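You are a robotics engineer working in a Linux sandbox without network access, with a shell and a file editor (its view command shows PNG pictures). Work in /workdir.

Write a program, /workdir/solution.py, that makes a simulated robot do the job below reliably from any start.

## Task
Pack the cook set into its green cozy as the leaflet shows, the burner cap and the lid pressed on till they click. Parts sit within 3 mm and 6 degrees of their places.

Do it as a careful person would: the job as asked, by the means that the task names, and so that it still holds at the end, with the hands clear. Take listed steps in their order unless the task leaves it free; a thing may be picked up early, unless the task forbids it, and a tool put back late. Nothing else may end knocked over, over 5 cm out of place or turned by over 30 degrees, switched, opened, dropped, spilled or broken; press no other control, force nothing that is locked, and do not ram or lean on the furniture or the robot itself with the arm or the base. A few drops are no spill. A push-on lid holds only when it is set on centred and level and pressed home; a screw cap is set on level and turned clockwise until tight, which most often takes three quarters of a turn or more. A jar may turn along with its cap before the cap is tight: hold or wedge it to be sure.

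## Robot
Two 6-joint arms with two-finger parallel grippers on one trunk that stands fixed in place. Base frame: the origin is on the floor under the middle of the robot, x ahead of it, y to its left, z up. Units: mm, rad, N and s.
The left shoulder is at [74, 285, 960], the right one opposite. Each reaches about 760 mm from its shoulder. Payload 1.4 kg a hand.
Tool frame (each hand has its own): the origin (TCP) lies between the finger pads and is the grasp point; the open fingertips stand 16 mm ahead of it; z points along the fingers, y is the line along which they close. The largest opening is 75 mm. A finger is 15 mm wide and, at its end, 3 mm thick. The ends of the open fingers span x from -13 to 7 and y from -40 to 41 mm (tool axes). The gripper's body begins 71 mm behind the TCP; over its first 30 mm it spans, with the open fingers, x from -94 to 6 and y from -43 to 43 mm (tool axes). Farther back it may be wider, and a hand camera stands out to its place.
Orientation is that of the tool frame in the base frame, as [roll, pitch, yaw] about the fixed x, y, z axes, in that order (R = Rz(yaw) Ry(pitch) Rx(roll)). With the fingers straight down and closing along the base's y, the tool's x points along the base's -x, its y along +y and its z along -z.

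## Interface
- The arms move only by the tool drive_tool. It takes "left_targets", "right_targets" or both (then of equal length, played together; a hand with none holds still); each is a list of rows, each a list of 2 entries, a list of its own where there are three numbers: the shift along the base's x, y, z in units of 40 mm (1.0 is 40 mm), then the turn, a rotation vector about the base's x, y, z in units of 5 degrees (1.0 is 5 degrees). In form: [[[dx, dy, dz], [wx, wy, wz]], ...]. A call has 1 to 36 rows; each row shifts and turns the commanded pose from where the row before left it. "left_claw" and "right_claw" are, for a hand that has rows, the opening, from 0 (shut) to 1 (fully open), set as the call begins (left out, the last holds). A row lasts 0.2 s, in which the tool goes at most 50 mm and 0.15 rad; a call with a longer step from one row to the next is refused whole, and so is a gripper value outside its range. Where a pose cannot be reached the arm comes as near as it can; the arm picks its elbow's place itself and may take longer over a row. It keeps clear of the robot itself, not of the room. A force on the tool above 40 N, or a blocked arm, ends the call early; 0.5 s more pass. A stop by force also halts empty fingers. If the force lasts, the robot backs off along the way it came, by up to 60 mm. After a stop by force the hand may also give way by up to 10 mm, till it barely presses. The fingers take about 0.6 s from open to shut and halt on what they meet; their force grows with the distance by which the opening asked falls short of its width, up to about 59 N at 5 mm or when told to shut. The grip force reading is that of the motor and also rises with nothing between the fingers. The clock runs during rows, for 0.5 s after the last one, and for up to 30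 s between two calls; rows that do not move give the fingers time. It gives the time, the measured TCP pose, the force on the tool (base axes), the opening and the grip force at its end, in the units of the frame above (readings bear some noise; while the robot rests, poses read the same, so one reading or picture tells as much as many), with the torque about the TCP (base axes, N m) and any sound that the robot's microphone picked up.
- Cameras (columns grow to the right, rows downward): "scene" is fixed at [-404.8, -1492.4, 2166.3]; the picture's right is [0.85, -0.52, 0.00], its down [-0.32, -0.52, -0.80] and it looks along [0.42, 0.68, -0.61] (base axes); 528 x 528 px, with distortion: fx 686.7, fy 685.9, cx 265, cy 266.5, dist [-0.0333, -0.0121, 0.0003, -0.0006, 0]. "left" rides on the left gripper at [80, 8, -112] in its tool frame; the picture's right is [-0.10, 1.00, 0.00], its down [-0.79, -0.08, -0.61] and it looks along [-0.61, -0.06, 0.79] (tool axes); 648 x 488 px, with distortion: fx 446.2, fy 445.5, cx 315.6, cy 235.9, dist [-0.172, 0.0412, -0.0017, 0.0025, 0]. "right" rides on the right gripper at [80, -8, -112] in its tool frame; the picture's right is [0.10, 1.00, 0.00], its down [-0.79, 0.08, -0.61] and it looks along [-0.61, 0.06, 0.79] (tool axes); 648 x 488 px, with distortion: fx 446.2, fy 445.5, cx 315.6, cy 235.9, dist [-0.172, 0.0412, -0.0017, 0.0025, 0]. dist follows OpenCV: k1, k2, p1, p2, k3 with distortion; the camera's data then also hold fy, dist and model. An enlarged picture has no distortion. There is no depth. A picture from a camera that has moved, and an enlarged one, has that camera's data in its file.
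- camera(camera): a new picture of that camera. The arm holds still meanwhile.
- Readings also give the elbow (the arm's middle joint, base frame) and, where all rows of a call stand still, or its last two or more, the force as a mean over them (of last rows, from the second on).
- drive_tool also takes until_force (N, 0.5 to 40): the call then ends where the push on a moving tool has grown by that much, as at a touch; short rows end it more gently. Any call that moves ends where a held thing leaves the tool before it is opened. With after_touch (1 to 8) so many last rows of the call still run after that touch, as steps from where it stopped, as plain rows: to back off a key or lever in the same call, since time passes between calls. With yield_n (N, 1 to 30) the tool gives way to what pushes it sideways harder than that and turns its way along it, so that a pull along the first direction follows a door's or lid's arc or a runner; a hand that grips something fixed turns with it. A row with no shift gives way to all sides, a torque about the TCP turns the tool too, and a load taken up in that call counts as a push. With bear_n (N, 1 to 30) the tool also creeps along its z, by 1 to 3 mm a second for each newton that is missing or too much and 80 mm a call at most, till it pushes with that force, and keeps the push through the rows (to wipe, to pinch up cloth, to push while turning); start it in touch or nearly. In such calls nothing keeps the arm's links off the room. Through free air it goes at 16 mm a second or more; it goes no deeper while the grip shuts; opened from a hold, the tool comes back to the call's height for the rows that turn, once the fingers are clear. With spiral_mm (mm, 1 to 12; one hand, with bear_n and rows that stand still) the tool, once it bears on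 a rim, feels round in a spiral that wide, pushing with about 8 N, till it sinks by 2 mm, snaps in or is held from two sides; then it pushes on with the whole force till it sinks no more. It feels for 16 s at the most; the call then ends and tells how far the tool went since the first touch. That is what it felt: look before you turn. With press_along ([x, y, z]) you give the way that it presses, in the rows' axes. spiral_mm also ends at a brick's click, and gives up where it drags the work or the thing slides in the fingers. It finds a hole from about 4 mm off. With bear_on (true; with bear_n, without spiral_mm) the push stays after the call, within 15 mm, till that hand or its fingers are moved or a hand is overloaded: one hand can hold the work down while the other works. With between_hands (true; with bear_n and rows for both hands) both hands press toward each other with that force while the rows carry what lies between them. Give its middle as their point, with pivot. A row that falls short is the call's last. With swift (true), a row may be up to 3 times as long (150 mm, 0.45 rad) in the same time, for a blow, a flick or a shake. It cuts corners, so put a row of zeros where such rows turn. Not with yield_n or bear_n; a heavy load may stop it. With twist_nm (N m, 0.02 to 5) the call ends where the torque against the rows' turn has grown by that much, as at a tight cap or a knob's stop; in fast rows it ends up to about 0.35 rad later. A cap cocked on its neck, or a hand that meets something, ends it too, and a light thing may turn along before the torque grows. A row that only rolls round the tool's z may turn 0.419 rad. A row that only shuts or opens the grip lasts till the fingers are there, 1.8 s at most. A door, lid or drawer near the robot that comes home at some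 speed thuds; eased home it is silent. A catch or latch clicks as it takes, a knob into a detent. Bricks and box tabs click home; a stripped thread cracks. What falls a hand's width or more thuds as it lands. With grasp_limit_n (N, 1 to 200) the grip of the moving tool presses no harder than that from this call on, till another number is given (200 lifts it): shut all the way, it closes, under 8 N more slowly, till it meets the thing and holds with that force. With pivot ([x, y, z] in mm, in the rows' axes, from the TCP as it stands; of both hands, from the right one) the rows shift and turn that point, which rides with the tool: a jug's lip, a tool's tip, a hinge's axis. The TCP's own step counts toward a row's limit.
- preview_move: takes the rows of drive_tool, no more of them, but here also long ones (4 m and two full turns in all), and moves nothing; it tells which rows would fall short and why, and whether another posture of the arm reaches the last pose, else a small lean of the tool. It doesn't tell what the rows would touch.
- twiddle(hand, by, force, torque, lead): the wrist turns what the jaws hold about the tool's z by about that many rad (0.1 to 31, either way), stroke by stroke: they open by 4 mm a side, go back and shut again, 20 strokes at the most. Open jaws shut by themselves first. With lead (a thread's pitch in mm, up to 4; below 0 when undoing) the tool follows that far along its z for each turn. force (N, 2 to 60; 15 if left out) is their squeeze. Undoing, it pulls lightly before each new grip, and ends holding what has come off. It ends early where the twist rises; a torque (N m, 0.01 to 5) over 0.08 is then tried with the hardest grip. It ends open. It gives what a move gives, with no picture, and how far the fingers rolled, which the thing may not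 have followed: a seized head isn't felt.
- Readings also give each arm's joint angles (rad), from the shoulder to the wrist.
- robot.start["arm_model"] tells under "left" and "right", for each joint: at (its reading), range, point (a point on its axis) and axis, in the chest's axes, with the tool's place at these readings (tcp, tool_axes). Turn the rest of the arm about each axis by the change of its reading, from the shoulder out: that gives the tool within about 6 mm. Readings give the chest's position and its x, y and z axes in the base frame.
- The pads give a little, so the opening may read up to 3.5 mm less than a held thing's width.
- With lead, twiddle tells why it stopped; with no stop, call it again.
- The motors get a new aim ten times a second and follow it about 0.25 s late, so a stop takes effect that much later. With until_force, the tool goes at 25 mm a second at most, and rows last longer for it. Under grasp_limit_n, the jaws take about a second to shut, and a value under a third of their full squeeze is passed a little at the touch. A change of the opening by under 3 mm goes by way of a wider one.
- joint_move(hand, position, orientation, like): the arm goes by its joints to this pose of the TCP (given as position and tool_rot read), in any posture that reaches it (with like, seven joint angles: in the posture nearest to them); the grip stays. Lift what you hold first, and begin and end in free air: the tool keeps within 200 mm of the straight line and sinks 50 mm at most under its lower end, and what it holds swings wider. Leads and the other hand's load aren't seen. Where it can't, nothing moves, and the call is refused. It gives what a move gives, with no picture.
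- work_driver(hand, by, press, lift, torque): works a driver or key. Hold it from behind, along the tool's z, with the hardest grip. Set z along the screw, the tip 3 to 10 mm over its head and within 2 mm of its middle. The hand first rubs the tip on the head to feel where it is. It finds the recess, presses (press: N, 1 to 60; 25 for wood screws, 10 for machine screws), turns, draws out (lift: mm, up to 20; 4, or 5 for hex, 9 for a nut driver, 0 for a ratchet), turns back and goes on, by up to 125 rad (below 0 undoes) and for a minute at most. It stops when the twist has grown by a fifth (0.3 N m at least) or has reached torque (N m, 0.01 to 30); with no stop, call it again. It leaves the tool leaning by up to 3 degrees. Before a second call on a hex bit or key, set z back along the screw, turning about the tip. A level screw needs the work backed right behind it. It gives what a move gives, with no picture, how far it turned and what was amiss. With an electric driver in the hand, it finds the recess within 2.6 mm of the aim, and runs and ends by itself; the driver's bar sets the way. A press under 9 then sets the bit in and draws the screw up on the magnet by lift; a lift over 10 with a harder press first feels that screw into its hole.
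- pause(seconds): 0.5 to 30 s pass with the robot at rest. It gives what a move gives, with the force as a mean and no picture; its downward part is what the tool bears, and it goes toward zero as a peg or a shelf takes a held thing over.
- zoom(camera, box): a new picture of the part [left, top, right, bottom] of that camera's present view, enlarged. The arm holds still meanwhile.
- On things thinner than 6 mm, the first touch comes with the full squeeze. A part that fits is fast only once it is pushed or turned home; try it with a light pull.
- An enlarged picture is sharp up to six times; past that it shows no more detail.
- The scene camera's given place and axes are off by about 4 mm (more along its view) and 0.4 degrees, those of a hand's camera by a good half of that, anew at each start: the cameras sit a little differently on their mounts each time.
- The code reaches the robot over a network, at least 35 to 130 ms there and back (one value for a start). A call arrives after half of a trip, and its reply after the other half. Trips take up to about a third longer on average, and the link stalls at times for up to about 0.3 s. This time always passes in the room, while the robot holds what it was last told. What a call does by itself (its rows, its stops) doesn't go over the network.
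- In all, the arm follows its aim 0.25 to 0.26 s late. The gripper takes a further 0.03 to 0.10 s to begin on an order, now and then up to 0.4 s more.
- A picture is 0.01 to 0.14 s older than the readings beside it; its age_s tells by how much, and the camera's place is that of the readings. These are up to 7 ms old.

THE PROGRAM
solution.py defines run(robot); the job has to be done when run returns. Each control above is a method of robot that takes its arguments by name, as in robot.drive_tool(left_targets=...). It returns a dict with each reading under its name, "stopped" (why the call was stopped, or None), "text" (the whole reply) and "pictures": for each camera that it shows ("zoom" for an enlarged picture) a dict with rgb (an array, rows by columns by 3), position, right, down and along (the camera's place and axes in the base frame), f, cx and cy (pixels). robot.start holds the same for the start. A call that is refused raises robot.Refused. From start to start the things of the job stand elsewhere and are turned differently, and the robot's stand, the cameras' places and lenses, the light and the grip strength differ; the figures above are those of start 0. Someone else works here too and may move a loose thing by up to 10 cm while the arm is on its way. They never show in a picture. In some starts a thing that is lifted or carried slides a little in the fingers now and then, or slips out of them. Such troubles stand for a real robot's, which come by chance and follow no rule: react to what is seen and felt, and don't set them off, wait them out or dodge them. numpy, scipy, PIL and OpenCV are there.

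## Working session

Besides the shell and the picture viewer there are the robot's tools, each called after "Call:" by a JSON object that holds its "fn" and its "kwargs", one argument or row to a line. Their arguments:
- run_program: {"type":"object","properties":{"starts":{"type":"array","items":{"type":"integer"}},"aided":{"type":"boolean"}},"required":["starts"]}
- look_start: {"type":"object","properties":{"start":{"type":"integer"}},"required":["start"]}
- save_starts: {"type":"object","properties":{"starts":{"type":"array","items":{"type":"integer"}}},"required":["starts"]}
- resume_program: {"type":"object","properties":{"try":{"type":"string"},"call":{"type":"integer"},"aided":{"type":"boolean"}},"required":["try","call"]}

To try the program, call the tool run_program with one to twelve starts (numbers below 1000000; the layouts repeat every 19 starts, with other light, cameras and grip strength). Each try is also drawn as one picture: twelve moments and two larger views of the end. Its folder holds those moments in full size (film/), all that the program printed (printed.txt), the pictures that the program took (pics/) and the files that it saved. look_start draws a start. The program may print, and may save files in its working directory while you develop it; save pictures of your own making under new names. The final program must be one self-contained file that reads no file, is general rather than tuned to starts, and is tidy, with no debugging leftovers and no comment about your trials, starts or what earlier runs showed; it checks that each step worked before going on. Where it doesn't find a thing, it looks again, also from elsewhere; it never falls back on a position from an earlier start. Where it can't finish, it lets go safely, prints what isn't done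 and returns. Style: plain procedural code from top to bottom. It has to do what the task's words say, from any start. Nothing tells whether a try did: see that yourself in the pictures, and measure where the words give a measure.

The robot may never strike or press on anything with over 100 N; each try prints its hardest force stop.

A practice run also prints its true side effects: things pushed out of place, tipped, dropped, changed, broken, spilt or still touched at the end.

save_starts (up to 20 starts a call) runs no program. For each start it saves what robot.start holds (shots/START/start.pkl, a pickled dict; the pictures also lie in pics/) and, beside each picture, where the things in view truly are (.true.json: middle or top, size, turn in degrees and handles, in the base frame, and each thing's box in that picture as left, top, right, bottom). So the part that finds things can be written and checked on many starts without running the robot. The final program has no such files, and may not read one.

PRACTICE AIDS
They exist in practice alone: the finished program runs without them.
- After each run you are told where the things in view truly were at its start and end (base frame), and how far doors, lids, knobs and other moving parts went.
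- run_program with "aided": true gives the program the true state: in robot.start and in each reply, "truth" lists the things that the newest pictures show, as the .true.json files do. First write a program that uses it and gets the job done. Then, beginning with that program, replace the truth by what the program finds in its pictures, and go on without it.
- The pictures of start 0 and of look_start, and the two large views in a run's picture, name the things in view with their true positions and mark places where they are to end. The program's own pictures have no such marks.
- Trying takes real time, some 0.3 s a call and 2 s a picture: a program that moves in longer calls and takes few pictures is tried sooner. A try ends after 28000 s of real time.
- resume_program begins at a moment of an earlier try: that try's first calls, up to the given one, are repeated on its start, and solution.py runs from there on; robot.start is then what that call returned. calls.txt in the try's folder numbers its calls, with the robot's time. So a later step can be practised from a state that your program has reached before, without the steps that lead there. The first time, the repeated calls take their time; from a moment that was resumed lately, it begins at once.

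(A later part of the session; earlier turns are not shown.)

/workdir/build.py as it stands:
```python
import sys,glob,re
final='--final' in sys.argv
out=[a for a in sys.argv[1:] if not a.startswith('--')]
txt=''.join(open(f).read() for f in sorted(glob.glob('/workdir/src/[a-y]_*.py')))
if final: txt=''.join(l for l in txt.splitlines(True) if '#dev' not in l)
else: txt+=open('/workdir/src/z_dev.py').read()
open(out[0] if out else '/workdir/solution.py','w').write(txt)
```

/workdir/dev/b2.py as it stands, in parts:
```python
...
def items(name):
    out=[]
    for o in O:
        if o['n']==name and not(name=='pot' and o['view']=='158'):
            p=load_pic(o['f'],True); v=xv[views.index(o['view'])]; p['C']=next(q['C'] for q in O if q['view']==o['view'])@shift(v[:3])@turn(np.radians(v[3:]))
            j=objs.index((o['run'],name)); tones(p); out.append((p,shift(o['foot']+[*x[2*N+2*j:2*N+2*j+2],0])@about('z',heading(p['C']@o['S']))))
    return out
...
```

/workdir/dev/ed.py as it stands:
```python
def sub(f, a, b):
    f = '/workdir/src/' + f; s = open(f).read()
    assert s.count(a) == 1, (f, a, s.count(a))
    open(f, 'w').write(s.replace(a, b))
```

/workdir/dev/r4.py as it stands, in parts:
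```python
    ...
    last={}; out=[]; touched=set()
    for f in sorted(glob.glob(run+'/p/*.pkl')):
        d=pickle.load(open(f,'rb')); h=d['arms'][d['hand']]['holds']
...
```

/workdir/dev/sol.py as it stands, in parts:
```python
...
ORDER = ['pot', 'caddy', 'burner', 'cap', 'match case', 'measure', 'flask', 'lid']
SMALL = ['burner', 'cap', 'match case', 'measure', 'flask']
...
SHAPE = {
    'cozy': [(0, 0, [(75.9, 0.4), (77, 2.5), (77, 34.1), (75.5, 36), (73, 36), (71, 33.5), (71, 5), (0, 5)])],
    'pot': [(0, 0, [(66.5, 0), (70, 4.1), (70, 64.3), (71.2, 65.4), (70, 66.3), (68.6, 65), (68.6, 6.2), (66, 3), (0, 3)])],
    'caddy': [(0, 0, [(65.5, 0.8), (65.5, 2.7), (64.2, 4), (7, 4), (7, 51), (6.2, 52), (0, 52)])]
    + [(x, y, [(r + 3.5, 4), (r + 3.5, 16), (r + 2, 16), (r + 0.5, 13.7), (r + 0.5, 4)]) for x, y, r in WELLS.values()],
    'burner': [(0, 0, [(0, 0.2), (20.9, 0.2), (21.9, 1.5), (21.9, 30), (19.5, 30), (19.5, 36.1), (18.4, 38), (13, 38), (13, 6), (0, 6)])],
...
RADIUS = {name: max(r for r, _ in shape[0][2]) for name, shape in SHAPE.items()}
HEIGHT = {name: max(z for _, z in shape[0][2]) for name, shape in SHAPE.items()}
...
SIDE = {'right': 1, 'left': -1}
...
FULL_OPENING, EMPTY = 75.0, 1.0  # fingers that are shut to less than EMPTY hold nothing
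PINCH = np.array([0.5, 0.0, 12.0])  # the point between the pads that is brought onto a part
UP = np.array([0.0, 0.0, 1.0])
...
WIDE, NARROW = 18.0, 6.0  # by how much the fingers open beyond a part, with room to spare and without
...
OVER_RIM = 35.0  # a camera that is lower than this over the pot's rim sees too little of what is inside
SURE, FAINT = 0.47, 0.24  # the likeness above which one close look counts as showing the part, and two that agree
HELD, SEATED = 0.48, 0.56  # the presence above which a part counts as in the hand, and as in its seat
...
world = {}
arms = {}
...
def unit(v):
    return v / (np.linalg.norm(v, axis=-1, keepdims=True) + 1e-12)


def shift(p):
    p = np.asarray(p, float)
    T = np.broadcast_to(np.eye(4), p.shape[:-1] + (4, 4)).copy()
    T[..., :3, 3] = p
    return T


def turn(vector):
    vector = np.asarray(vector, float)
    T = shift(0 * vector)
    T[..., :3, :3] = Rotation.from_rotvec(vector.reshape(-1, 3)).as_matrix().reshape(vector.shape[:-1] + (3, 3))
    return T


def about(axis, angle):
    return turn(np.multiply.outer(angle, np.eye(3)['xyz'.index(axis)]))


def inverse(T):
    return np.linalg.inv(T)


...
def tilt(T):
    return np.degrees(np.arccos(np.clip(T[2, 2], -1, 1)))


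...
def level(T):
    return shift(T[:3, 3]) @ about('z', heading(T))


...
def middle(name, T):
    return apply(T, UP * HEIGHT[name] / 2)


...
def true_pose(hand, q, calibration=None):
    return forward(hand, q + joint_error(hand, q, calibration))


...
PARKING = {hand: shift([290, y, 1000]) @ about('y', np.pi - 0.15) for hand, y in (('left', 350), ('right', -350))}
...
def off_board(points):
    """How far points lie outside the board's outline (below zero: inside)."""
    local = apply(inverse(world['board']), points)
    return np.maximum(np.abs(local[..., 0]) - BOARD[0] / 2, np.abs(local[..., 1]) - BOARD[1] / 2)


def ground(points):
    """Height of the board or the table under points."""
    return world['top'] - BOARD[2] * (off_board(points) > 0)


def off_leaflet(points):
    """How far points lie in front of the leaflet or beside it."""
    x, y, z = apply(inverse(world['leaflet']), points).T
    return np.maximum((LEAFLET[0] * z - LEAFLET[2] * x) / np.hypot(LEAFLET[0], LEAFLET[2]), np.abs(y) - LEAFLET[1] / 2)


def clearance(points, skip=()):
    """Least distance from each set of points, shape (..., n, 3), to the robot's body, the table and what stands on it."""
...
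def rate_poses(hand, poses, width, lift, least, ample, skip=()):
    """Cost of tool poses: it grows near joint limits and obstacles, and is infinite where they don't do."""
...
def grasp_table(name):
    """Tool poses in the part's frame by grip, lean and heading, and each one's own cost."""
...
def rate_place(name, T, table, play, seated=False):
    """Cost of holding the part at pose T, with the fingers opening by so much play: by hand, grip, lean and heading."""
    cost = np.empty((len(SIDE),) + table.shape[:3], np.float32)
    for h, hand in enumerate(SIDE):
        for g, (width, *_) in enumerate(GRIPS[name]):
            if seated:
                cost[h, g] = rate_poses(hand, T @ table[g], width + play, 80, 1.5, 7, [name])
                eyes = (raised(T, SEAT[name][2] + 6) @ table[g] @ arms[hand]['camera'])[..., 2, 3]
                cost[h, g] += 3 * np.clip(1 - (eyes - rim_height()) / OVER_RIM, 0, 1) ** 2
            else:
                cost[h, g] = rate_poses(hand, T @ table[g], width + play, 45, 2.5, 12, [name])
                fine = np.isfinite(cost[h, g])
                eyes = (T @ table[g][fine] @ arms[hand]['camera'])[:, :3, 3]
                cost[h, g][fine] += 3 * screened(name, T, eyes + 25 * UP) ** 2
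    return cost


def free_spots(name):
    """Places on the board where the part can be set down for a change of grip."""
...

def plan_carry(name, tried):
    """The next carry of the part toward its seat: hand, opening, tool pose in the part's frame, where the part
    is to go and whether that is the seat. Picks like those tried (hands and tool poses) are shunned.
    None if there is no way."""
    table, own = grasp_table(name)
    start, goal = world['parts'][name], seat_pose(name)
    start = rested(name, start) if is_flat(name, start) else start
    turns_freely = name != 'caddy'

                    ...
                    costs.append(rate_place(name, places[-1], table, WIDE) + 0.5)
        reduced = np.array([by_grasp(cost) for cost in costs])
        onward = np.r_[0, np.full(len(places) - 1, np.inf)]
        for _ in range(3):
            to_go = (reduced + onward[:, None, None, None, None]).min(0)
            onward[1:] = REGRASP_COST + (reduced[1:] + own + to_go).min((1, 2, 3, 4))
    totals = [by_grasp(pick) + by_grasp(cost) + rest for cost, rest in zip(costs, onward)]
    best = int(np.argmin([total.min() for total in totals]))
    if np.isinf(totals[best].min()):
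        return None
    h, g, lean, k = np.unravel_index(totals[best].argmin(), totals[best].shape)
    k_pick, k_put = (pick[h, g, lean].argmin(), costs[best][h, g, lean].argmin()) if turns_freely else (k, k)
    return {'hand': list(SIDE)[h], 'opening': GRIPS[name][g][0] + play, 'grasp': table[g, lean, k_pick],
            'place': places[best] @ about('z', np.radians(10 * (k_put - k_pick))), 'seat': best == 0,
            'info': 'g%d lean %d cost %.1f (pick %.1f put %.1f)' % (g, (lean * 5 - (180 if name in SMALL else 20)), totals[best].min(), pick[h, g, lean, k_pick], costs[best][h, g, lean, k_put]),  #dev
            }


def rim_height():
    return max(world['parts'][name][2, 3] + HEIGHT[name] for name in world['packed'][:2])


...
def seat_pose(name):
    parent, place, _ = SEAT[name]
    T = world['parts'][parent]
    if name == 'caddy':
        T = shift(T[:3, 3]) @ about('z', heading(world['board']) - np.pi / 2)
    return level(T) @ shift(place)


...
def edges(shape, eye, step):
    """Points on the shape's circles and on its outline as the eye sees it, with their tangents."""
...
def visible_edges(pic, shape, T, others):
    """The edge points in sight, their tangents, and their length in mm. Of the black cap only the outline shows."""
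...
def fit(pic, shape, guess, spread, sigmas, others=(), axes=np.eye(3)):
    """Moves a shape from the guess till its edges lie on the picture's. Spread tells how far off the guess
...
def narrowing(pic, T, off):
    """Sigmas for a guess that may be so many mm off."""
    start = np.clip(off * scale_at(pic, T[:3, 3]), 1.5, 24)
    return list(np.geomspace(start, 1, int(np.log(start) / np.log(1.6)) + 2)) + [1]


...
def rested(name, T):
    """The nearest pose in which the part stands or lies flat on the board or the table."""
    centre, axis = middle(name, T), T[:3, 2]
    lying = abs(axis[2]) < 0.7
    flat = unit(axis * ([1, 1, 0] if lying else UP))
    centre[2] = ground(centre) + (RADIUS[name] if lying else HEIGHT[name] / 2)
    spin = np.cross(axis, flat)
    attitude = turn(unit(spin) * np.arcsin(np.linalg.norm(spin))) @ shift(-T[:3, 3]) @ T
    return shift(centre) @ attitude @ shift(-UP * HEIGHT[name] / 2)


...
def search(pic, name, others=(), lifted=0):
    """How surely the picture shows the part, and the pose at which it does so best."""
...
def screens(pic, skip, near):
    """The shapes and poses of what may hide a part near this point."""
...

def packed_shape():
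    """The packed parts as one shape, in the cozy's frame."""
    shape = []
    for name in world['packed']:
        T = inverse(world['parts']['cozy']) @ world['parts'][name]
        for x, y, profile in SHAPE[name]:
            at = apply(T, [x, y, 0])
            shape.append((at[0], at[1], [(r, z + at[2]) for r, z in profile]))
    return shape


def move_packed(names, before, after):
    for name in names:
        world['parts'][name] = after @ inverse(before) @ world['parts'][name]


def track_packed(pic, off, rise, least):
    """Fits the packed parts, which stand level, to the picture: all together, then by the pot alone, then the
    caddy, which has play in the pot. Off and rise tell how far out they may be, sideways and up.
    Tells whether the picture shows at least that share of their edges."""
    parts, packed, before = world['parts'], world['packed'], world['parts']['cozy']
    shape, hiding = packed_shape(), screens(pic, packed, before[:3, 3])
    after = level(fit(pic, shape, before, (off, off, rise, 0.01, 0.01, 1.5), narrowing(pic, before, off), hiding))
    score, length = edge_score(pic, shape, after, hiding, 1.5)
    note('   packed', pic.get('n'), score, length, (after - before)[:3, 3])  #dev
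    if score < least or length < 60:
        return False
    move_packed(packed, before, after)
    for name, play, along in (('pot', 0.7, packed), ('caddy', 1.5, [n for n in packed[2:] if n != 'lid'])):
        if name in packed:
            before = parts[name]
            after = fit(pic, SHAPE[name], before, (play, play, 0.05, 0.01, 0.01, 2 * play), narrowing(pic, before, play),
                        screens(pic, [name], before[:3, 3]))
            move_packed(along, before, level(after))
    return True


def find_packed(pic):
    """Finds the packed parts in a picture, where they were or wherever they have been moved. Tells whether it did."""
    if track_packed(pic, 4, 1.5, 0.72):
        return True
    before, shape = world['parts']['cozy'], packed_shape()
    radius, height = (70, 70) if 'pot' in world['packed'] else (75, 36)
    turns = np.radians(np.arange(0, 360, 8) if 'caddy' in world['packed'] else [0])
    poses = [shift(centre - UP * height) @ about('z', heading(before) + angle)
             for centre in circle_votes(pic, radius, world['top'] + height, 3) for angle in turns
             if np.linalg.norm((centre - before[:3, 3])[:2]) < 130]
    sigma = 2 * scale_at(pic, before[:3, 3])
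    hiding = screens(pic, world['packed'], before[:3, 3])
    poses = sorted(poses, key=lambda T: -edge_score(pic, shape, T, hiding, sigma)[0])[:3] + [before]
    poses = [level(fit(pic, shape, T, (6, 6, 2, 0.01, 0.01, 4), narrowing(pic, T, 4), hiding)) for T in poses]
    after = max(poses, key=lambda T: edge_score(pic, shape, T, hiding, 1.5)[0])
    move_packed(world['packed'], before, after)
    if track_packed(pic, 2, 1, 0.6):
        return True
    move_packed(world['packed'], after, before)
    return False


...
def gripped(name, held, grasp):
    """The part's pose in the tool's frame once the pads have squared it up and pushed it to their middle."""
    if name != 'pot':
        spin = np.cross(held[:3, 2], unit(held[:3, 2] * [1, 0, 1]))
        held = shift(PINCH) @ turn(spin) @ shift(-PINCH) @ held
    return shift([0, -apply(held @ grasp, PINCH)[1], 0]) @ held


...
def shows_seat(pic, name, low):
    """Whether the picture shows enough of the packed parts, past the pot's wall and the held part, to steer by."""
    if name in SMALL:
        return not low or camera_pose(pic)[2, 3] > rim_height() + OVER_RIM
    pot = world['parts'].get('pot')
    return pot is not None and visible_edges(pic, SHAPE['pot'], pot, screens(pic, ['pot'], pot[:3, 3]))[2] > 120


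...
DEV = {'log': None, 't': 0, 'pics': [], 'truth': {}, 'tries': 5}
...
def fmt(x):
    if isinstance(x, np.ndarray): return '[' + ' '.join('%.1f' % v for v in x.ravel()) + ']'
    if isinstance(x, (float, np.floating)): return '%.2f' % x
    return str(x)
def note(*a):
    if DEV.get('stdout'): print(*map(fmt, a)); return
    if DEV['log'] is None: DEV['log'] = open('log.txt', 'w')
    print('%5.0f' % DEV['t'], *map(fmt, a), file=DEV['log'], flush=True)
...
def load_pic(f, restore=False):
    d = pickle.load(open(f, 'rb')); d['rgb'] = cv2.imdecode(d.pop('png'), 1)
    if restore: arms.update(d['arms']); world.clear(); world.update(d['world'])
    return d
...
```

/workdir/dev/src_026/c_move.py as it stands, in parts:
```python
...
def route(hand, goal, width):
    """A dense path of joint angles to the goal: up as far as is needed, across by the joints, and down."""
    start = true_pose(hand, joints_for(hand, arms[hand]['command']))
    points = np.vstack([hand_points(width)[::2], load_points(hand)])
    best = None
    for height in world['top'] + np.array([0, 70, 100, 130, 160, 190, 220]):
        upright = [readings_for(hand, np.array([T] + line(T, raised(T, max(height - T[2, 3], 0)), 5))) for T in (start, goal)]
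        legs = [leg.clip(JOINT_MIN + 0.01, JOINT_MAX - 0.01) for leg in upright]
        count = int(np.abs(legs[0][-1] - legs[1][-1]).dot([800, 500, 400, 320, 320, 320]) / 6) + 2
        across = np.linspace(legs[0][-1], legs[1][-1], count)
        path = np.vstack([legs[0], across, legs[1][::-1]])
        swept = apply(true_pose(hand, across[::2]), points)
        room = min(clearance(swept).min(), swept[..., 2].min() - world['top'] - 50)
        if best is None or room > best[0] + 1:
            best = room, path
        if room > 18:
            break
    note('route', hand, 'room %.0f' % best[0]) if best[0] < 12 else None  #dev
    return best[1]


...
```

View /workdir/m.png

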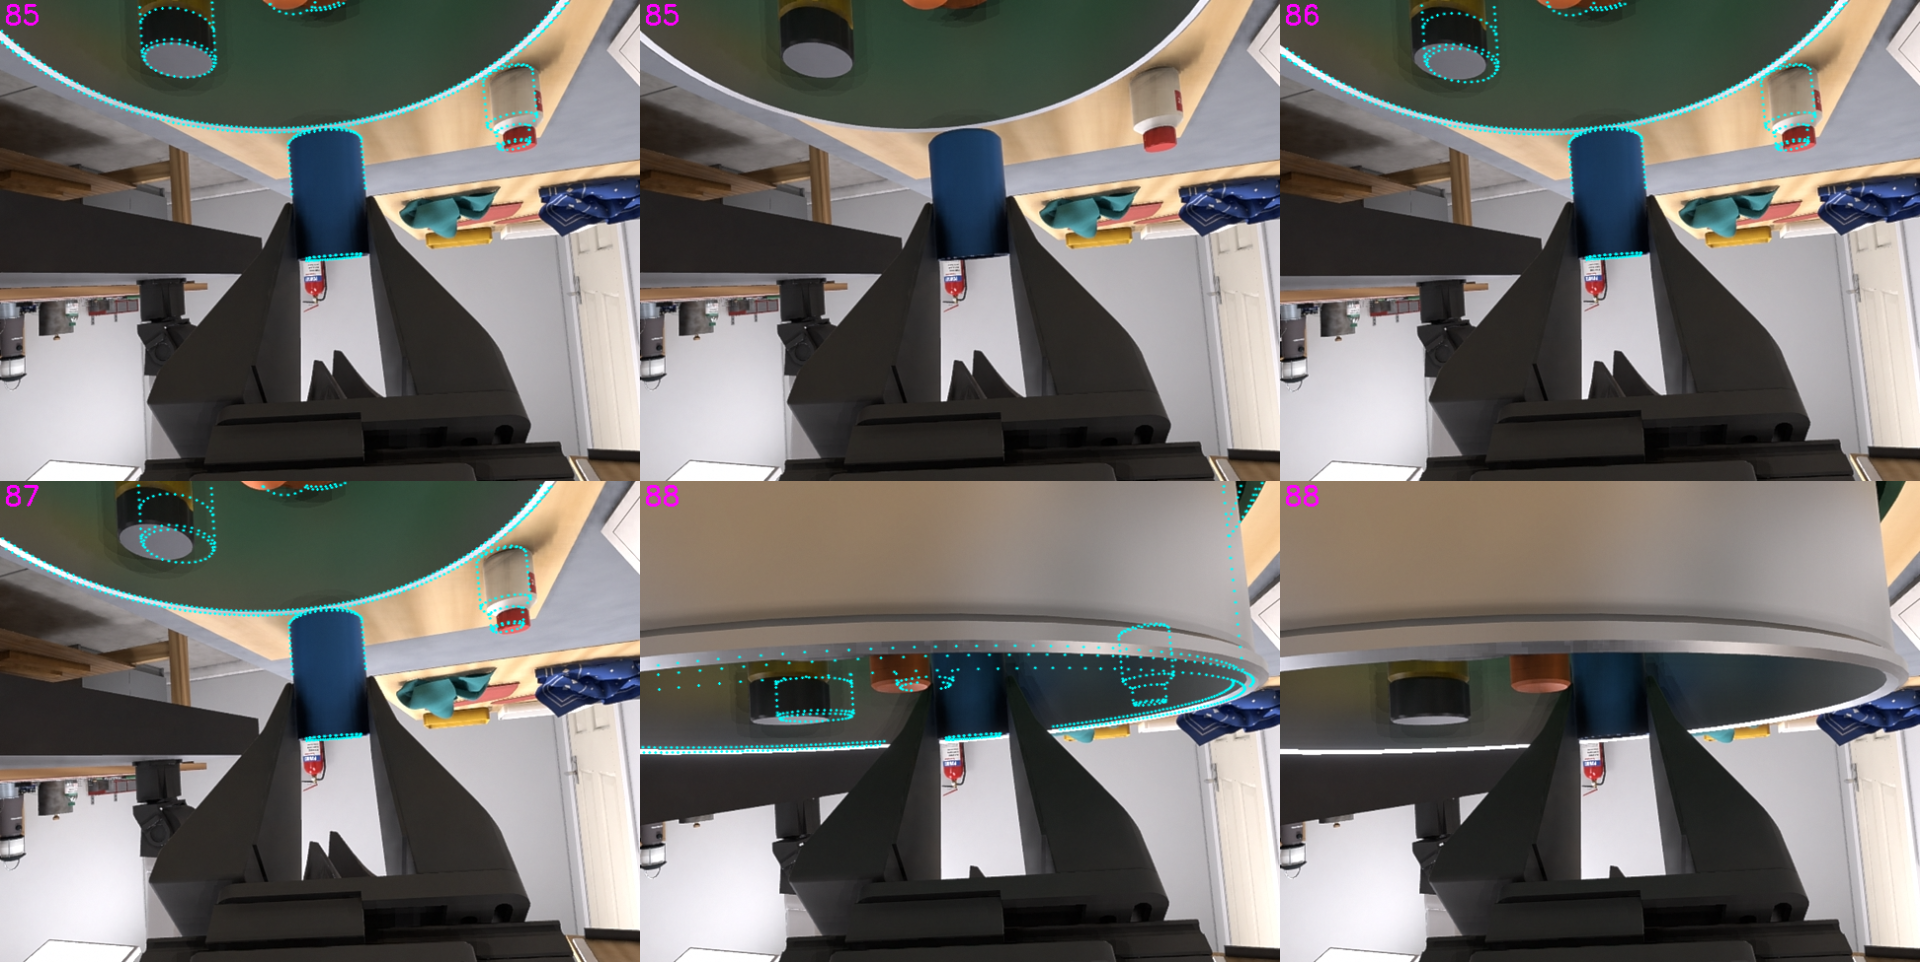

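```bash
cd /workdir && cat > dev/s1.py <<'E'
import sys,re,glob,numpy as np
rows=[]
for f in sorted(sum([glob.glob('/workdir/runs/%s_start*/log.txt'%g) for g in sys.argv[1:]],[])):
    name=None; L=0; hi=0
    for l in open(f):
        m=re.search(r'PLAN (.*) (left|right) (True|False) g(\d) lean (-?\d+) .*put (\S+)\)',l)
        if m: name,hand,lean,put=m[1],m[2],int(m[5]),float(m[6])
        m=re.search(r'packed \d+ (\S+) (\S+)',l)
        if m: L=float(m[2]); 
        m=re.search(r'steer (\d+) \S+ h (\S+) miss \[(.*?)\] \S+ TRUE \[(.*?)\]',l)
        if m:
            e=np.array(m[4].split(),float)[:2]-np.array(m[3].split(),float)[:2]; h=float(m[2]); n=m[1]
            if h>40: hi=L; eh=e
            lo=L if h<40 else 0; L=0
        m=re.search(r'entered (\w+)',l)
        if m and name not in('pot','lid','caddy'): rows.append((lean,f.split('/')[-2],name,hand,put,hi,lo,np.linalg.norm(eh),np.linalg.norm(e),m[1],n))
for lean in sorted({r[0] for r in rows}):
    r=[x for x in rows if x[0]==lean]
    print(lean,len(r),'hi len %.0f'%np.median([x[5] for x in r]),'blind',sum(x[6]==0 for x in r),'err hi %.1f lo %.1f max %.1f'%(np.mean([x[7] for x in r]),np.mean([x[8] for x in r]),max(x[8] for x in r)),'fail',sum(x[9]=='False' for x in r))
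for r in sorted(rows):
    if r[8]>2.2 or r[9]=='False' or r[0]>=50: print('%d %s %s %s put %.1f hi %.0f lo %.0f err %.1f %.1f %s %s'%r)
E
python3 dev/s1.py 025 026
```

```text
-15 1 hi len 3134 blind 0 err hi 0.9 lo 0.8 max 0.8 fail 0
0 1 hi len 3405 blind 0 err hi 1.5 lo 1.0 max 1.0 fail 0
5 3 hi len 3542 blind 0 err hi 0.8 lo 0.7 max 1.2 fail 0
10 5 hi len 3660 blind 0 err hi 0.5 lo 0.8 max 1.3 fail 0
15 10 hi len 3527 blind 0 err hi 0.8 lo 0.7 max 1.6 fail 0
20 7 hi len 2131 blind 0 err hi 0.8 lo 0.8 max 1.9 fail 0
25 8 hi len 3110 blind 0 err hi 0.6 lo 0.8 max 1.9 fail 0
30 6 hi len 1753 blind 0 err hi 0.5 lo 0.9 max 2.2 fail 0
35 16 hi len 1183 blind 0 err hi 1.0 lo 1.3 max 4.2 fail 1
40 15 hi len 971 blind 9 err hi 0.9 lo 1.1 max 2.9 fail 0
45 9 hi len 779 blind 7 err hi 0.8 lo 1.6 max 2.6 fail 1
50 12 hi len 651 blind 11 err hi 4.6 lo 4.8 max 10.7 fail 6
35 025_start13 measure left put 0.3 hi 951 lo 1540 err 0.4 2.3 True 91
35 025_start7 match case right put 2.5 hi 2750 lo 2198 err 1.5 4.2 False 97
35 026_start29 cap right put 2.1 hi 1625 lo 1912 err 2.0 2.3 True 68
40 025_start27 flask left put 0.8 hi 1018 lo 0 err 1.3 2.9 True 94
45 025_start7 burner right put 3.2 hi 699 lo 0 err 1.1 1.6 False 67
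45 026_start26 burner right put 2.6 hi 683 lo 0 err 0.3 2.6 True 63
45 026_start26 flask right put 0.5 hi 549 lo 1471 err 0.6 2.2 True 124
50 025_start11 flask right put 0.3 hi 2088 lo 2156 err 0.4 0.7 True 124
50 025_start18 cap right put 5.5 hi 1553 lo 0 err 1.3 1.4 True 83
50 025_start18 flask right put 0.7 hi 740 lo 0 err 1.4 1.5 True 131
50 026_start19 cap right put 3.1 hi 1286 lo 0 err 1.2 1.8 True 76
50 026_start21 flask right put 0.7 hi 487 lo 0 err 2.2 2.6 True 105
50 026_start23 measure left put 1.7 hi 630 lo 0 err 10.1 10.2 False 94
50 026_start23 measure left put 1.7 hi 671 lo 0 err 7.3 7.3 False 89
50 026_start23 measure left put 1.7 hi 683 lo 0 err 10.4 10.7 False 97
50 026_start23 measure left put 2.1 hi 425 lo 0 err 6.1 6.8 False 113
50 026_start23 measure left put 2.1 hi 433 lo 0 err 6.6 6.0 False 118
50 026_start23 measure left put 2.1 hi 433 lo 0 err 6.6 6.5 False 108
50 026_start33 flask right put 0.3 hi 319 lo 0 err 1.0 2.0 True 110
```

```bash
cd /workdir && cat dev/ed.py && python3 - <<'E'
import sys; sys.path.insert(0,'dev')
from ed import sub
sub('g_track.py','''def packed_shape():
    """The packed parts as one shape, in the cozy's frame."""
    shape = []
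    for name in world['packed']:
        T = inverse(world['parts']['cozy']) @ world['parts'][name]
''','''def joint_shape(names):
    """Upright parts as one shape, in the frame of the first."""
    shape = []
    for name in names:
        T = inverse(world['parts'][names[0]]) @ world['parts'][name]
''')
sub('g_track.py','''    """Fits the packed parts, which stand level, to the picture: all together, then by the pot alone, then the
    caddy, which has play in the pot. Off and rise tell how far out they may be, sideways and up.
    Tells whether the picture shows at least that share of their edges."""''','''    """Fits the packed parts, which stand level, to the picture: all together, then by the pot alone, then the
    caddy with its load, which has play in the pot. Off and rise tell how far out they may be, sideways and up.
    Tells whether the picture shows at least that share of their edges."""''')
sub('g_track.py',"shape, hiding = packed_shape(), screens(pic, packed, before[:3, 3])","shape, hiding = joint_shape(packed), screens(pic, packed, before[:3, 3])")
sub('g_track.py','''    for name, play, along in (('pot', 0.7, packed), ('caddy', 1.5, [n for n in packed[2:] if n != 'lid'])):
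        if name in packed:
            before = parts[name]
            after = fit(pic, SHAPE[name], before, (play, play, 0.05, 0.01, 0.01, 2 * play), narrowing(pic, before, play),
                        screens(pic, [name], before[:3, 3]))
            move_packed(along, before, level(after))
''','''    inside = [name for name in packed[2:] if name != 'lid']
    for names, play, along in ((packed[1:2], 0.7, packed), (inside, 1.5, inside)):
        if names:
            before, shape = parts[names[0]], joint_shape(names)
            hiding = screens(pic, names, before[:3, 3])
            if visible_edges(pic, shape, before, hiding)[2] > 120:
                after = fit(pic, shape, before, (play, play, 0.05, 0.01, 0.01, 2 * play), narrowing(pic, before, play), hiding)
                move_packed(along, before, level(after))
''')
sub('g_track.py',"before, shape = world['parts']['cozy'], packed_shape()","before, shape = world['parts']['cozy'], joint_shape(world['packed'])")
sub('h_act.py',"world['parts']['cozy'], packed_shape()","world['parts']['cozy'], joint_shape(world['packed'])")
E
grep -n packed_shape src/*.py; cp dev/sol.py dev/sol_old.py; python3 build.py dev/sol.py
cat > dev/s2.py <<'E'
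"""replay the high steer stages: error of the seat relative to the held part, old and new"""
import sys,re,glob,importlib; sys.path.insert(0,'/workdir/dev')
import numpy as np
mods=[importlib.import_module(m) for m in sys.argv[1].split(',')]
for m in mods: m.DEV['log']=open('/dev/null','w')
res=[]
for f in sorted(sum([glob.glob('/workdir/runs/%s/log.txt'%g) for g in sys.argv[2:]],[])):
    run=f[:-8]; seq=[]; 
    for l in open(f):
        m=re.search(r'PLAN (.*) (left|right) (True|False) g(\d) lean (-?\d+)',l)
        if m: name,lean=m[1],int(m[5]); seq=[]; done=False
        m=re.search(r'steer (\d+) \S+ h (\S+) miss \[(.*?)\] \S+ TRUE \[(.*?)\]',l)
        if m: seq.append((int(m[1]),float(m[2]),np.array(m[4].split(),float)))
        if 'entered' in l and name not in('pot','lid','caddy') and not done:
            done=True; out=[]
            for S in mods:
                off=3; p=S.load_pic('%s/p/%03d.pkl'%(run,seq[0][0]),True); S.world['parts']=dict(S.world['parts'])
                for n,h,true in seq:
                    p=S.load_pic('%s/p/%03d.pkl'%(run,n)); q=S.load_pic('%s/p/%03d.pkl'%(run,n+1)); hand=p['hand']
                    if h>40 and q['arms'][hand]['holds']: S.arms[hand]['holds']=q['arms'][hand]['holds']
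                    if S.shows_seat(p,name,h<40): S.track_packed(p,off,off/3,.45 if h<40 else .6); off=1.5
                    e=(S.true_pose(hand,p['joints'])@S.arms[hand]['holds'][1]-S.seat_pose(name))[:2,3]-true[:2]
                out.append(np.linalg.norm(e))
            res.append([lean]+out)
            if max(out)>2: print(run[-12:],name,lean,np.round(out,1),flush=True)
res=np.array(res)
for lo,hi in((-90,30),(35,40),(45,45),(50,90)):
    r=res[(res[:,0]>=lo)&(res[:,0]<=hi)]; print(lo,hi,len(r),r[:,1:].mean(0).round(2),r[:,1:].max(0).round(1))
E
time OMP_NUM_THREADS=1 python3 dev/s2.py sol_old,sol '026_*' '025_*'
```

```text
def sub(f, a, b):
    f = '/workdir/src/' + f; s = open(f).read()
    assert s.count(a) == 1, (f, a, s.count(a))
    open(f, 'w').write(s.replace(a, b))
/025_start13 measure 35 [2.1 2.4]
/025_start27 flask 40 [2.8 3.1]
s/025_start7 flask 45 [3.1 0.1]
/026_start21 flask 50 [2.5 2.5]
/026_start23 measure 50 [7.3 3.7]
/026_start23 measure 50 [6.5 6.5]
/026_start23 flask 40 [1.8 2. ]
/026_start26 burner 45 [2.6 2.6]
/026_start26 match case 30 [2.2 0.2]
/026_start26 flask 45 [2.2 0.8]
/026_start29 cap 35 [2.3 2.3]
/026_start33 flask 50 [2.1 2.1]
-90 30 41 [0.74 0.66] [2.2 1.9]
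35 40 30 [1.06 1.02] [2.8 3.1]
45 45 8 [1.85 1.29] [3.1 2.6]
50 90 8 [2.95 2.46] [7.3 6.5]
real	1m48.524s
user	1m45.244s
sys	0m2.192s
```

```bash
cd /workdir && cat > dev/s3.py <<'E'
"""how often a moved part has no pick"""
import sys,glob; sys.path.insert(0,'/workdir/dev')
from sol import *
DEV['log']=open('/dev/null','w'); rng=np.random.default_rng(1); cases=[]
for run in sorted(glob.glob('/workdir/runs/026_*')+glob.glob('/workdir/runs/025_start1[13678]')+glob.glob('/workdir/runs/024_start[5689]')):
    for f in sorted(glob.glob(run+'/p/*.pkl')):
        d=pickle.load(open(f,'rb'))
        if d['world']['packed']: break
    load_pic(f,True); base=dict(world['parts'])
    for name in ORDER:
        for k in range(3 if name in SMALL else 1):
            world['parts']={n:T for n,T in base.items() if n=='cozy' or ORDER.index(n)>=ORDER.index(name)}
            for _ in range(50):
                a,r=rng.uniform(0,6.28),rng.uniform(50,100); c=middle(name,base[name])
                T=rested(name,shift(c+[r*np.cos(a),r*np.sin(a),0])@about('z',rng.uniform(0,6.28))@shift(-c)@base[name]); c=middle(name,T)
                rr=max(RADIUS[name],HEIGHT[name]/2*(tilt(T)>45))
                if off_leaflet(c)>rr+15 and c[0]>200+rr and abs(off_board(c))>rr and all(np.linalg.norm((c-middle(n,P))[:2])>rr+max(RADIUS[n],HEIGHT[n]/2)+10 for n,P in base.items() if n!=name) and min(np.linalg.norm(c-[74,s*285,960]) for s in(1,-1))<735: break
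            else: continue
            world['parts'][name]=T; cases.append((f,name,dict(world['parts'])))
pickle.dump(cases,open('/workdir/dev/cases.pkl','wb')); print(len(cases)); bad=[]
for i,(f,name,parts) in enumerate(cases):
    load_pic(f,True); world['parts']=parts; T=parts[name]; table,own=grasp_table(name)
    c=(rate_place(name,T,table,WIDE)+own).min()
    if np.isinf(c):
        c2=(rate_place(name,T,table,NARROW)+own).min(); m=middle(name,T); bad.append(i)
        print(i,f.split('/')[-3],name,fmt(m),'tilt %.0f dir %.0f'%(tilt(T),np.degrees(np.arctan2(T[1,2],T[0,2]))),'reach %.0f'%min(np.linalg.norm(m-[74,s*285,960]) for s in(1,-1)),'leaf %.0f'%off_leaflet(m),'narrow %.1f'%c2,flush=True)
print(bad)
E
time OMP_NUM_THREADS=1 python3 dev/s3.py
```

```text
Traceback (most recent call last):
  File "/workdir/dev/s3.py", line 14, in <module>
    a,r=rng.uniform(0,6.28),rng.uniform(50,100); c=middle(name,base[name])
                                                               ~~~~^^^^^^
KeyError: 'pot'

real	0m0.420s
user	0m0.328s
sys	0m0.051s
```

```bash
cd /workdir && sed -i "s/if d\['world'\]\['packed'\]: break/if d['world']['packed'] and len(d['world']['parts'])==9: break/" dev/s3.py && time OMP_NUM_THREADS=1 python3 dev/s3.py
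```

```text
341
161 025_start18 lid [759.9 446.6 751.4] tilt 0 dir -149 reach 735 leaf 132 narrow inf
191 026_start20 measure [713.4 -152.2 760.1] tilt 0 dir -126 reach 683 leaf 47 narrow 3.9
226 026_start22 match case [753.9 -276.6 750.2] tilt 90 dir 110 reach 712 leaf 65 narrow inf
[161, 191, 226]
real	0m12.201s
user	0m10.104s
sys	0m1.812s
```

```bash
cd /workdir && cat > dev/s4.py <<'E'
import sys,glob; sys.path.insert(0,'/workdir/dev')
import sol; from sol import *
DEV['log']=open('/dev/null','w')
cases=pickle.load(open('/workdir/dev/cases.pkl','rb')); f='/workdir/runs/026_start22/p/080.pkl'; d=load_pic(f,True)
for f,name,parts in [(f,'match case',dict(world['parts']))]+[cases[i] for i in(161,191,226)]:
    load_pic(f,True); world['parts']=parts; T=rested(name,parts[name]); table,own=grasp_table(name); c=middle(name,T)
    print(name,fmt(c),np.degrees(np.arctan2(T[1,2],T[0,2])),fmt(world['leaflet'][:3,3]))
    for skew in (-45,-30,-15,0,15,30,45):
        P=shift(c)@about('z',np.radians(skew))@shift(-c)@T
        print('  ',skew,[round(float((rate_place(name,P,table,play)+own).min()),1) for play in(6,18,30,40)])
E
OMP_NUM_THREADS=1 python3 dev/s4.py
```

```text
match case [738.8 -289.6 750.2] -50.97341247570569 [676.0 -3.1 739.3]
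   -45 [inf, inf, inf, inf]
   -30 [inf, inf, inf, inf]
   -15 [inf, inf, inf, inf]
   0 [inf, inf, inf, inf]
   15 [inf, inf, inf, inf]
   30 [7.6, inf, inf, inf]
   45 [4.3, 4.3, 4.3, 4.3]
lid [759.9 446.6 751.4] -149.04272928220578 [718.8 103.0 738.9]
   -45 [inf, inf, inf, inf]
   -30 [inf, inf, inf, inf]
   -15 [inf, inf, inf, inf]
   0 [inf, inf, inf, inf]
   15 [inf, inf, inf, inf]
   30 [inf, inf, inf, inf]
   45 [inf, inf, inf, inf]
measure [713.4 -152.2 760.1] -125.62538546901479 [569.6 94.5 739.1]
   -45 [3.8, inf, inf, inf]
   -30 [3.9, inf, inf, inf]
   -15 [3.8, inf, inf, inf]
   0 [3.9, inf, inf, inf]
   15 [3.8, inf, inf, inf]
   30 [3.9, inf, inf, inf]
   45 [3.8, inf, inf, inf]
match case [753.9 -276.6 750.2] 110.22818710982864 [676.0 -3.1 739.3]
   -45 [inf, inf, inf, inf]
   -30 [inf, inf, inf, inf]
   -15 [inf, inf, inf, inf]
   0 [inf, inf, inf, inf]
   15 [inf, inf, inf, inf]
   30 [inf, inf, inf, inf]
   45 [4.9, inf, inf, inf]
```

```bash
cd /workdir && python3 - <<'E'
import sys; sys.path.insert(0,'dev')
from ed import sub
sub('a_core.py','''def inverse(T):''','''def tipping(a, b):
    """The least turn that takes direction a to direction b."""
    spin = np.cross(unit(a), unit(b))
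    return turn(unit(spin) * np.arctan2(np.linalg.norm(spin), unit(a) @ unit(b)))


def inverse(T):''')
sub('f_find.py','''    flat = unit(axis * ([1, 1, 0] if lying else UP))
    centre[2] = ground(centre) + (RADIUS[name] if lying else HEIGHT[name] / 2)
    spin = np.cross(axis, flat)
    attitude = turn(unit(spin) * np.arcsin(np.linalg.norm(spin))) @ shift(-T[:3, 3]) @ T
''','''    centre[2] = ground(centre) + (RADIUS[name] if lying else HEIGHT[name] / 2)
    attitude = tipping(axis, axis * ([1, 1, 0] if lying else UP)) @ shift(-T[:3, 3]) @ T
''')
sub('h_act.py','''        spin = np.cross(held[:3, 2], unit(held[:3, 2] * [1, 0, 1]))
        held = shift(PINCH) @ turn(spin) @ shift(-PINCH) @ held
''','''        axis = held[:3, 2]
        squared = axis * ([0, 1, 0] if abs(axis[1]) > 0.9 else [1, 0, 1])
        held = shift(PINCH) @ tipping(axis, squared) @ shift(-PINCH) @ held
''')
sub('b_plan.py','''                cost[h, g] += 3 * np.clip(1 - (eyes - rim_height()) / OVER_RIM, 0, 1) ** 2
''','''                cost[h, g] += 3 * np.clip(1 - (eyes - rim_height()) / OVER_RIM, 0, 1) ** 2
                cost[h, g] += 3 * (table[g][..., 2, 2] > -np.cos(GRAZING))
''')
sub('a_core.py','''SURE, FAINT =''','''GRAZING = np.radians(47)  # and so does the camera of a hand that leans farther than this
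SURE, FAINT =''')
sub('b_plan.py','''    if np.isinf(totals[best].min()):
        return None
''','''    if np.isinf(totals[best].min()):
        return plan_fetch(name, start) if name in SMALL and abs(start[2, 2]) < 0.7 else None
''')
sub('b_plan.py','''def plan_carry(name, tried):''','''def plan_fetch(name, start):
    """A carry onto the board for a lying part that no hand can grip squarely: it is gripped askew or end to end."""
    skews = np.radians([-40, -30, -20, 20, 30, 40, 80, 90, 100])
    skews, leans = np.meshgrid(np.r_[skews, skews + np.pi], np.radians(np.arange(-50, 51, 5)))
    centre, spots = middle(name, start), free_spots(name)
    tools = shift(centre) @ about('z', np.arctan2(start[1, 2], start[0, 2]) + skews) @ about('y', np.pi - leans) @ shift(-PINCH)
    costs = {hand: rate_poses(hand, tools, FULL_OPENING, 45, 2.5, 12, [name]) + np.abs(np.sin(2 * skews)) for hand in SIDE}
    hand = min(SIDE, key=lambda hand: costs[hand].min())
    if np.isinf(costs[hand].min()) or not spots:
        return None
    spot = min(spots[:6], key=lambda spot: np.linalg.norm((spot - PARKING[hand][:3, 3] - [150, 0, 0])[:2]))
    return {'hand': hand, 'opening': FULL_OPENING, 'grasp': inverse(start) @ tools.reshape(-1, 4, 4)[costs[hand].argmin()],
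            'place': rested(name, shift(spot - centre) @ start), 'seat': False,
            'info': 'g9 lean %d FETCH skew %d cost %.1f' % (np.degrees(leans.ravel()[costs[hand].argmin()]), np.degrees(skews.ravel()[costs[hand].argmin()]), costs[hand].min()),  #dev
            }


def plan_carry(name, tried):''')
E
python3 build.py dev/sol.py; cat > dev/s4.py <<'E'
import sys,glob; sys.path.insert(0,'/workdir/dev')
import sol; from sol import *
DEV['log']=open('/dev/null','w')
f='/workdir/runs/026_start22/p/080.pkl'; d=load_pic(f,True); name='match case'; T0=world['parts'][name]; c=middle(name,T0)
for a in range(0,180,10):
    world['parts'][name]=shift(c)@about('z',np.radians(a))@shift(-c)@T0; T=world['parts'][name]
    p=plan_carry(name,[]); print('%.0f'%np.degrees(np.arctan2(T[1,2],T[0,2])),p and (p['hand'],p['info'],fmt(p['place'][:3,3])))
E
OMP_NUM_THREADS=1 python3 dev/s4.py
```

```text
-51 ('right', 'g9 lean 50 FETCH skew 40 cost 2.4', '[403.7 -123.7 759.2]')
-41 ('right', 'g9 lean 50 FETCH skew 40 cost 1.6', '[400.5 -126.8 759.2]')
-31 ('right', 'g0 lean 140 cost 22.5 (pick 8.5 put 1.1)', '[407.8 176.1 759.2]')
-21 ('right', 'g0 lean 140 cost 21.5 (pick 7.6 put 1.1)', '[407.8 176.1 759.2]')
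-11 ('right', 'g0 lean 140 cost 18.6 (pick 4.6 put 1.1)', '[407.8 176.1 759.2]')
-1 ('right', 'g0 lean 140 cost 18.2 (pick 4.2 put 1.1)', '[407.8 176.1 759.2]')
9 ('right', 'g0 lean 140 cost 18.3 (pick 4.3 put 1.1)', '[407.8 176.1 759.2]')
19 ('right', 'g0 lean 140 cost 19.9 (pick 5.9 put 1.1)', '[407.8 176.1 759.2]')
29 ('right', 'g0 lean 140 cost 22.1 (pick 8.1 put 1.1)', '[407.8 176.1 759.2]')
39 ('right', 'g9 lean 50 FETCH skew -29 cost 1.5', '[399.9 -159.6 759.2]')
49 ('right', 'g9 lean 50 FETCH skew -40 cost 1.7', '[403.0 -162.8 759.2]')
59 ('right', 'g9 lean 50 FETCH skew -40 cost 1.9', '[406.6 -165.4 759.2]')
69 ('right', 'g9 lean 50 FETCH skew 280 cost 1.8', '[410.6 -167.3 759.2]')
79 ('right', 'g9 lean 50 FETCH skew 280 cost 1.0', '[414.9 -168.6 759.2]')
89 ('right', 'g9 lean 50 FETCH skew 270 cost 0.7', '[419.3 -169.0 759.2]')
99 ('right', 'g9 lean 50 FETCH skew 270 cost 0.7', '[423.7 -168.7 759.2]')
109 ('right', 'g9 lean 50 FETCH skew 270 cost 0.9', '[428.1 -167.6 759.2]')
119 ('right', 'g9 lean 50 FETCH skew 260 cost 1.3', '[432.1 -165.8 759.2]')
```

```bash
cd /workdir && python3 - <<'E'
import sys; sys.path.insert(0,'dev')
from ed import sub
sub('c_move.py',"""    note('route', hand, 'room %.0f' % best[0]) if best[0] < 12 else None  #dev""","""    note('route', hand, 'room %.0f' % best[0], swept.reshape(-1, 3)[clearance(swept.reshape(-1, 1, 3)).argmin()], start[:3, 3], goal[:3, 3]) if best[0] < 12 else None  #dev""")
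E
python3 build.py
```

```text
(no output)
```

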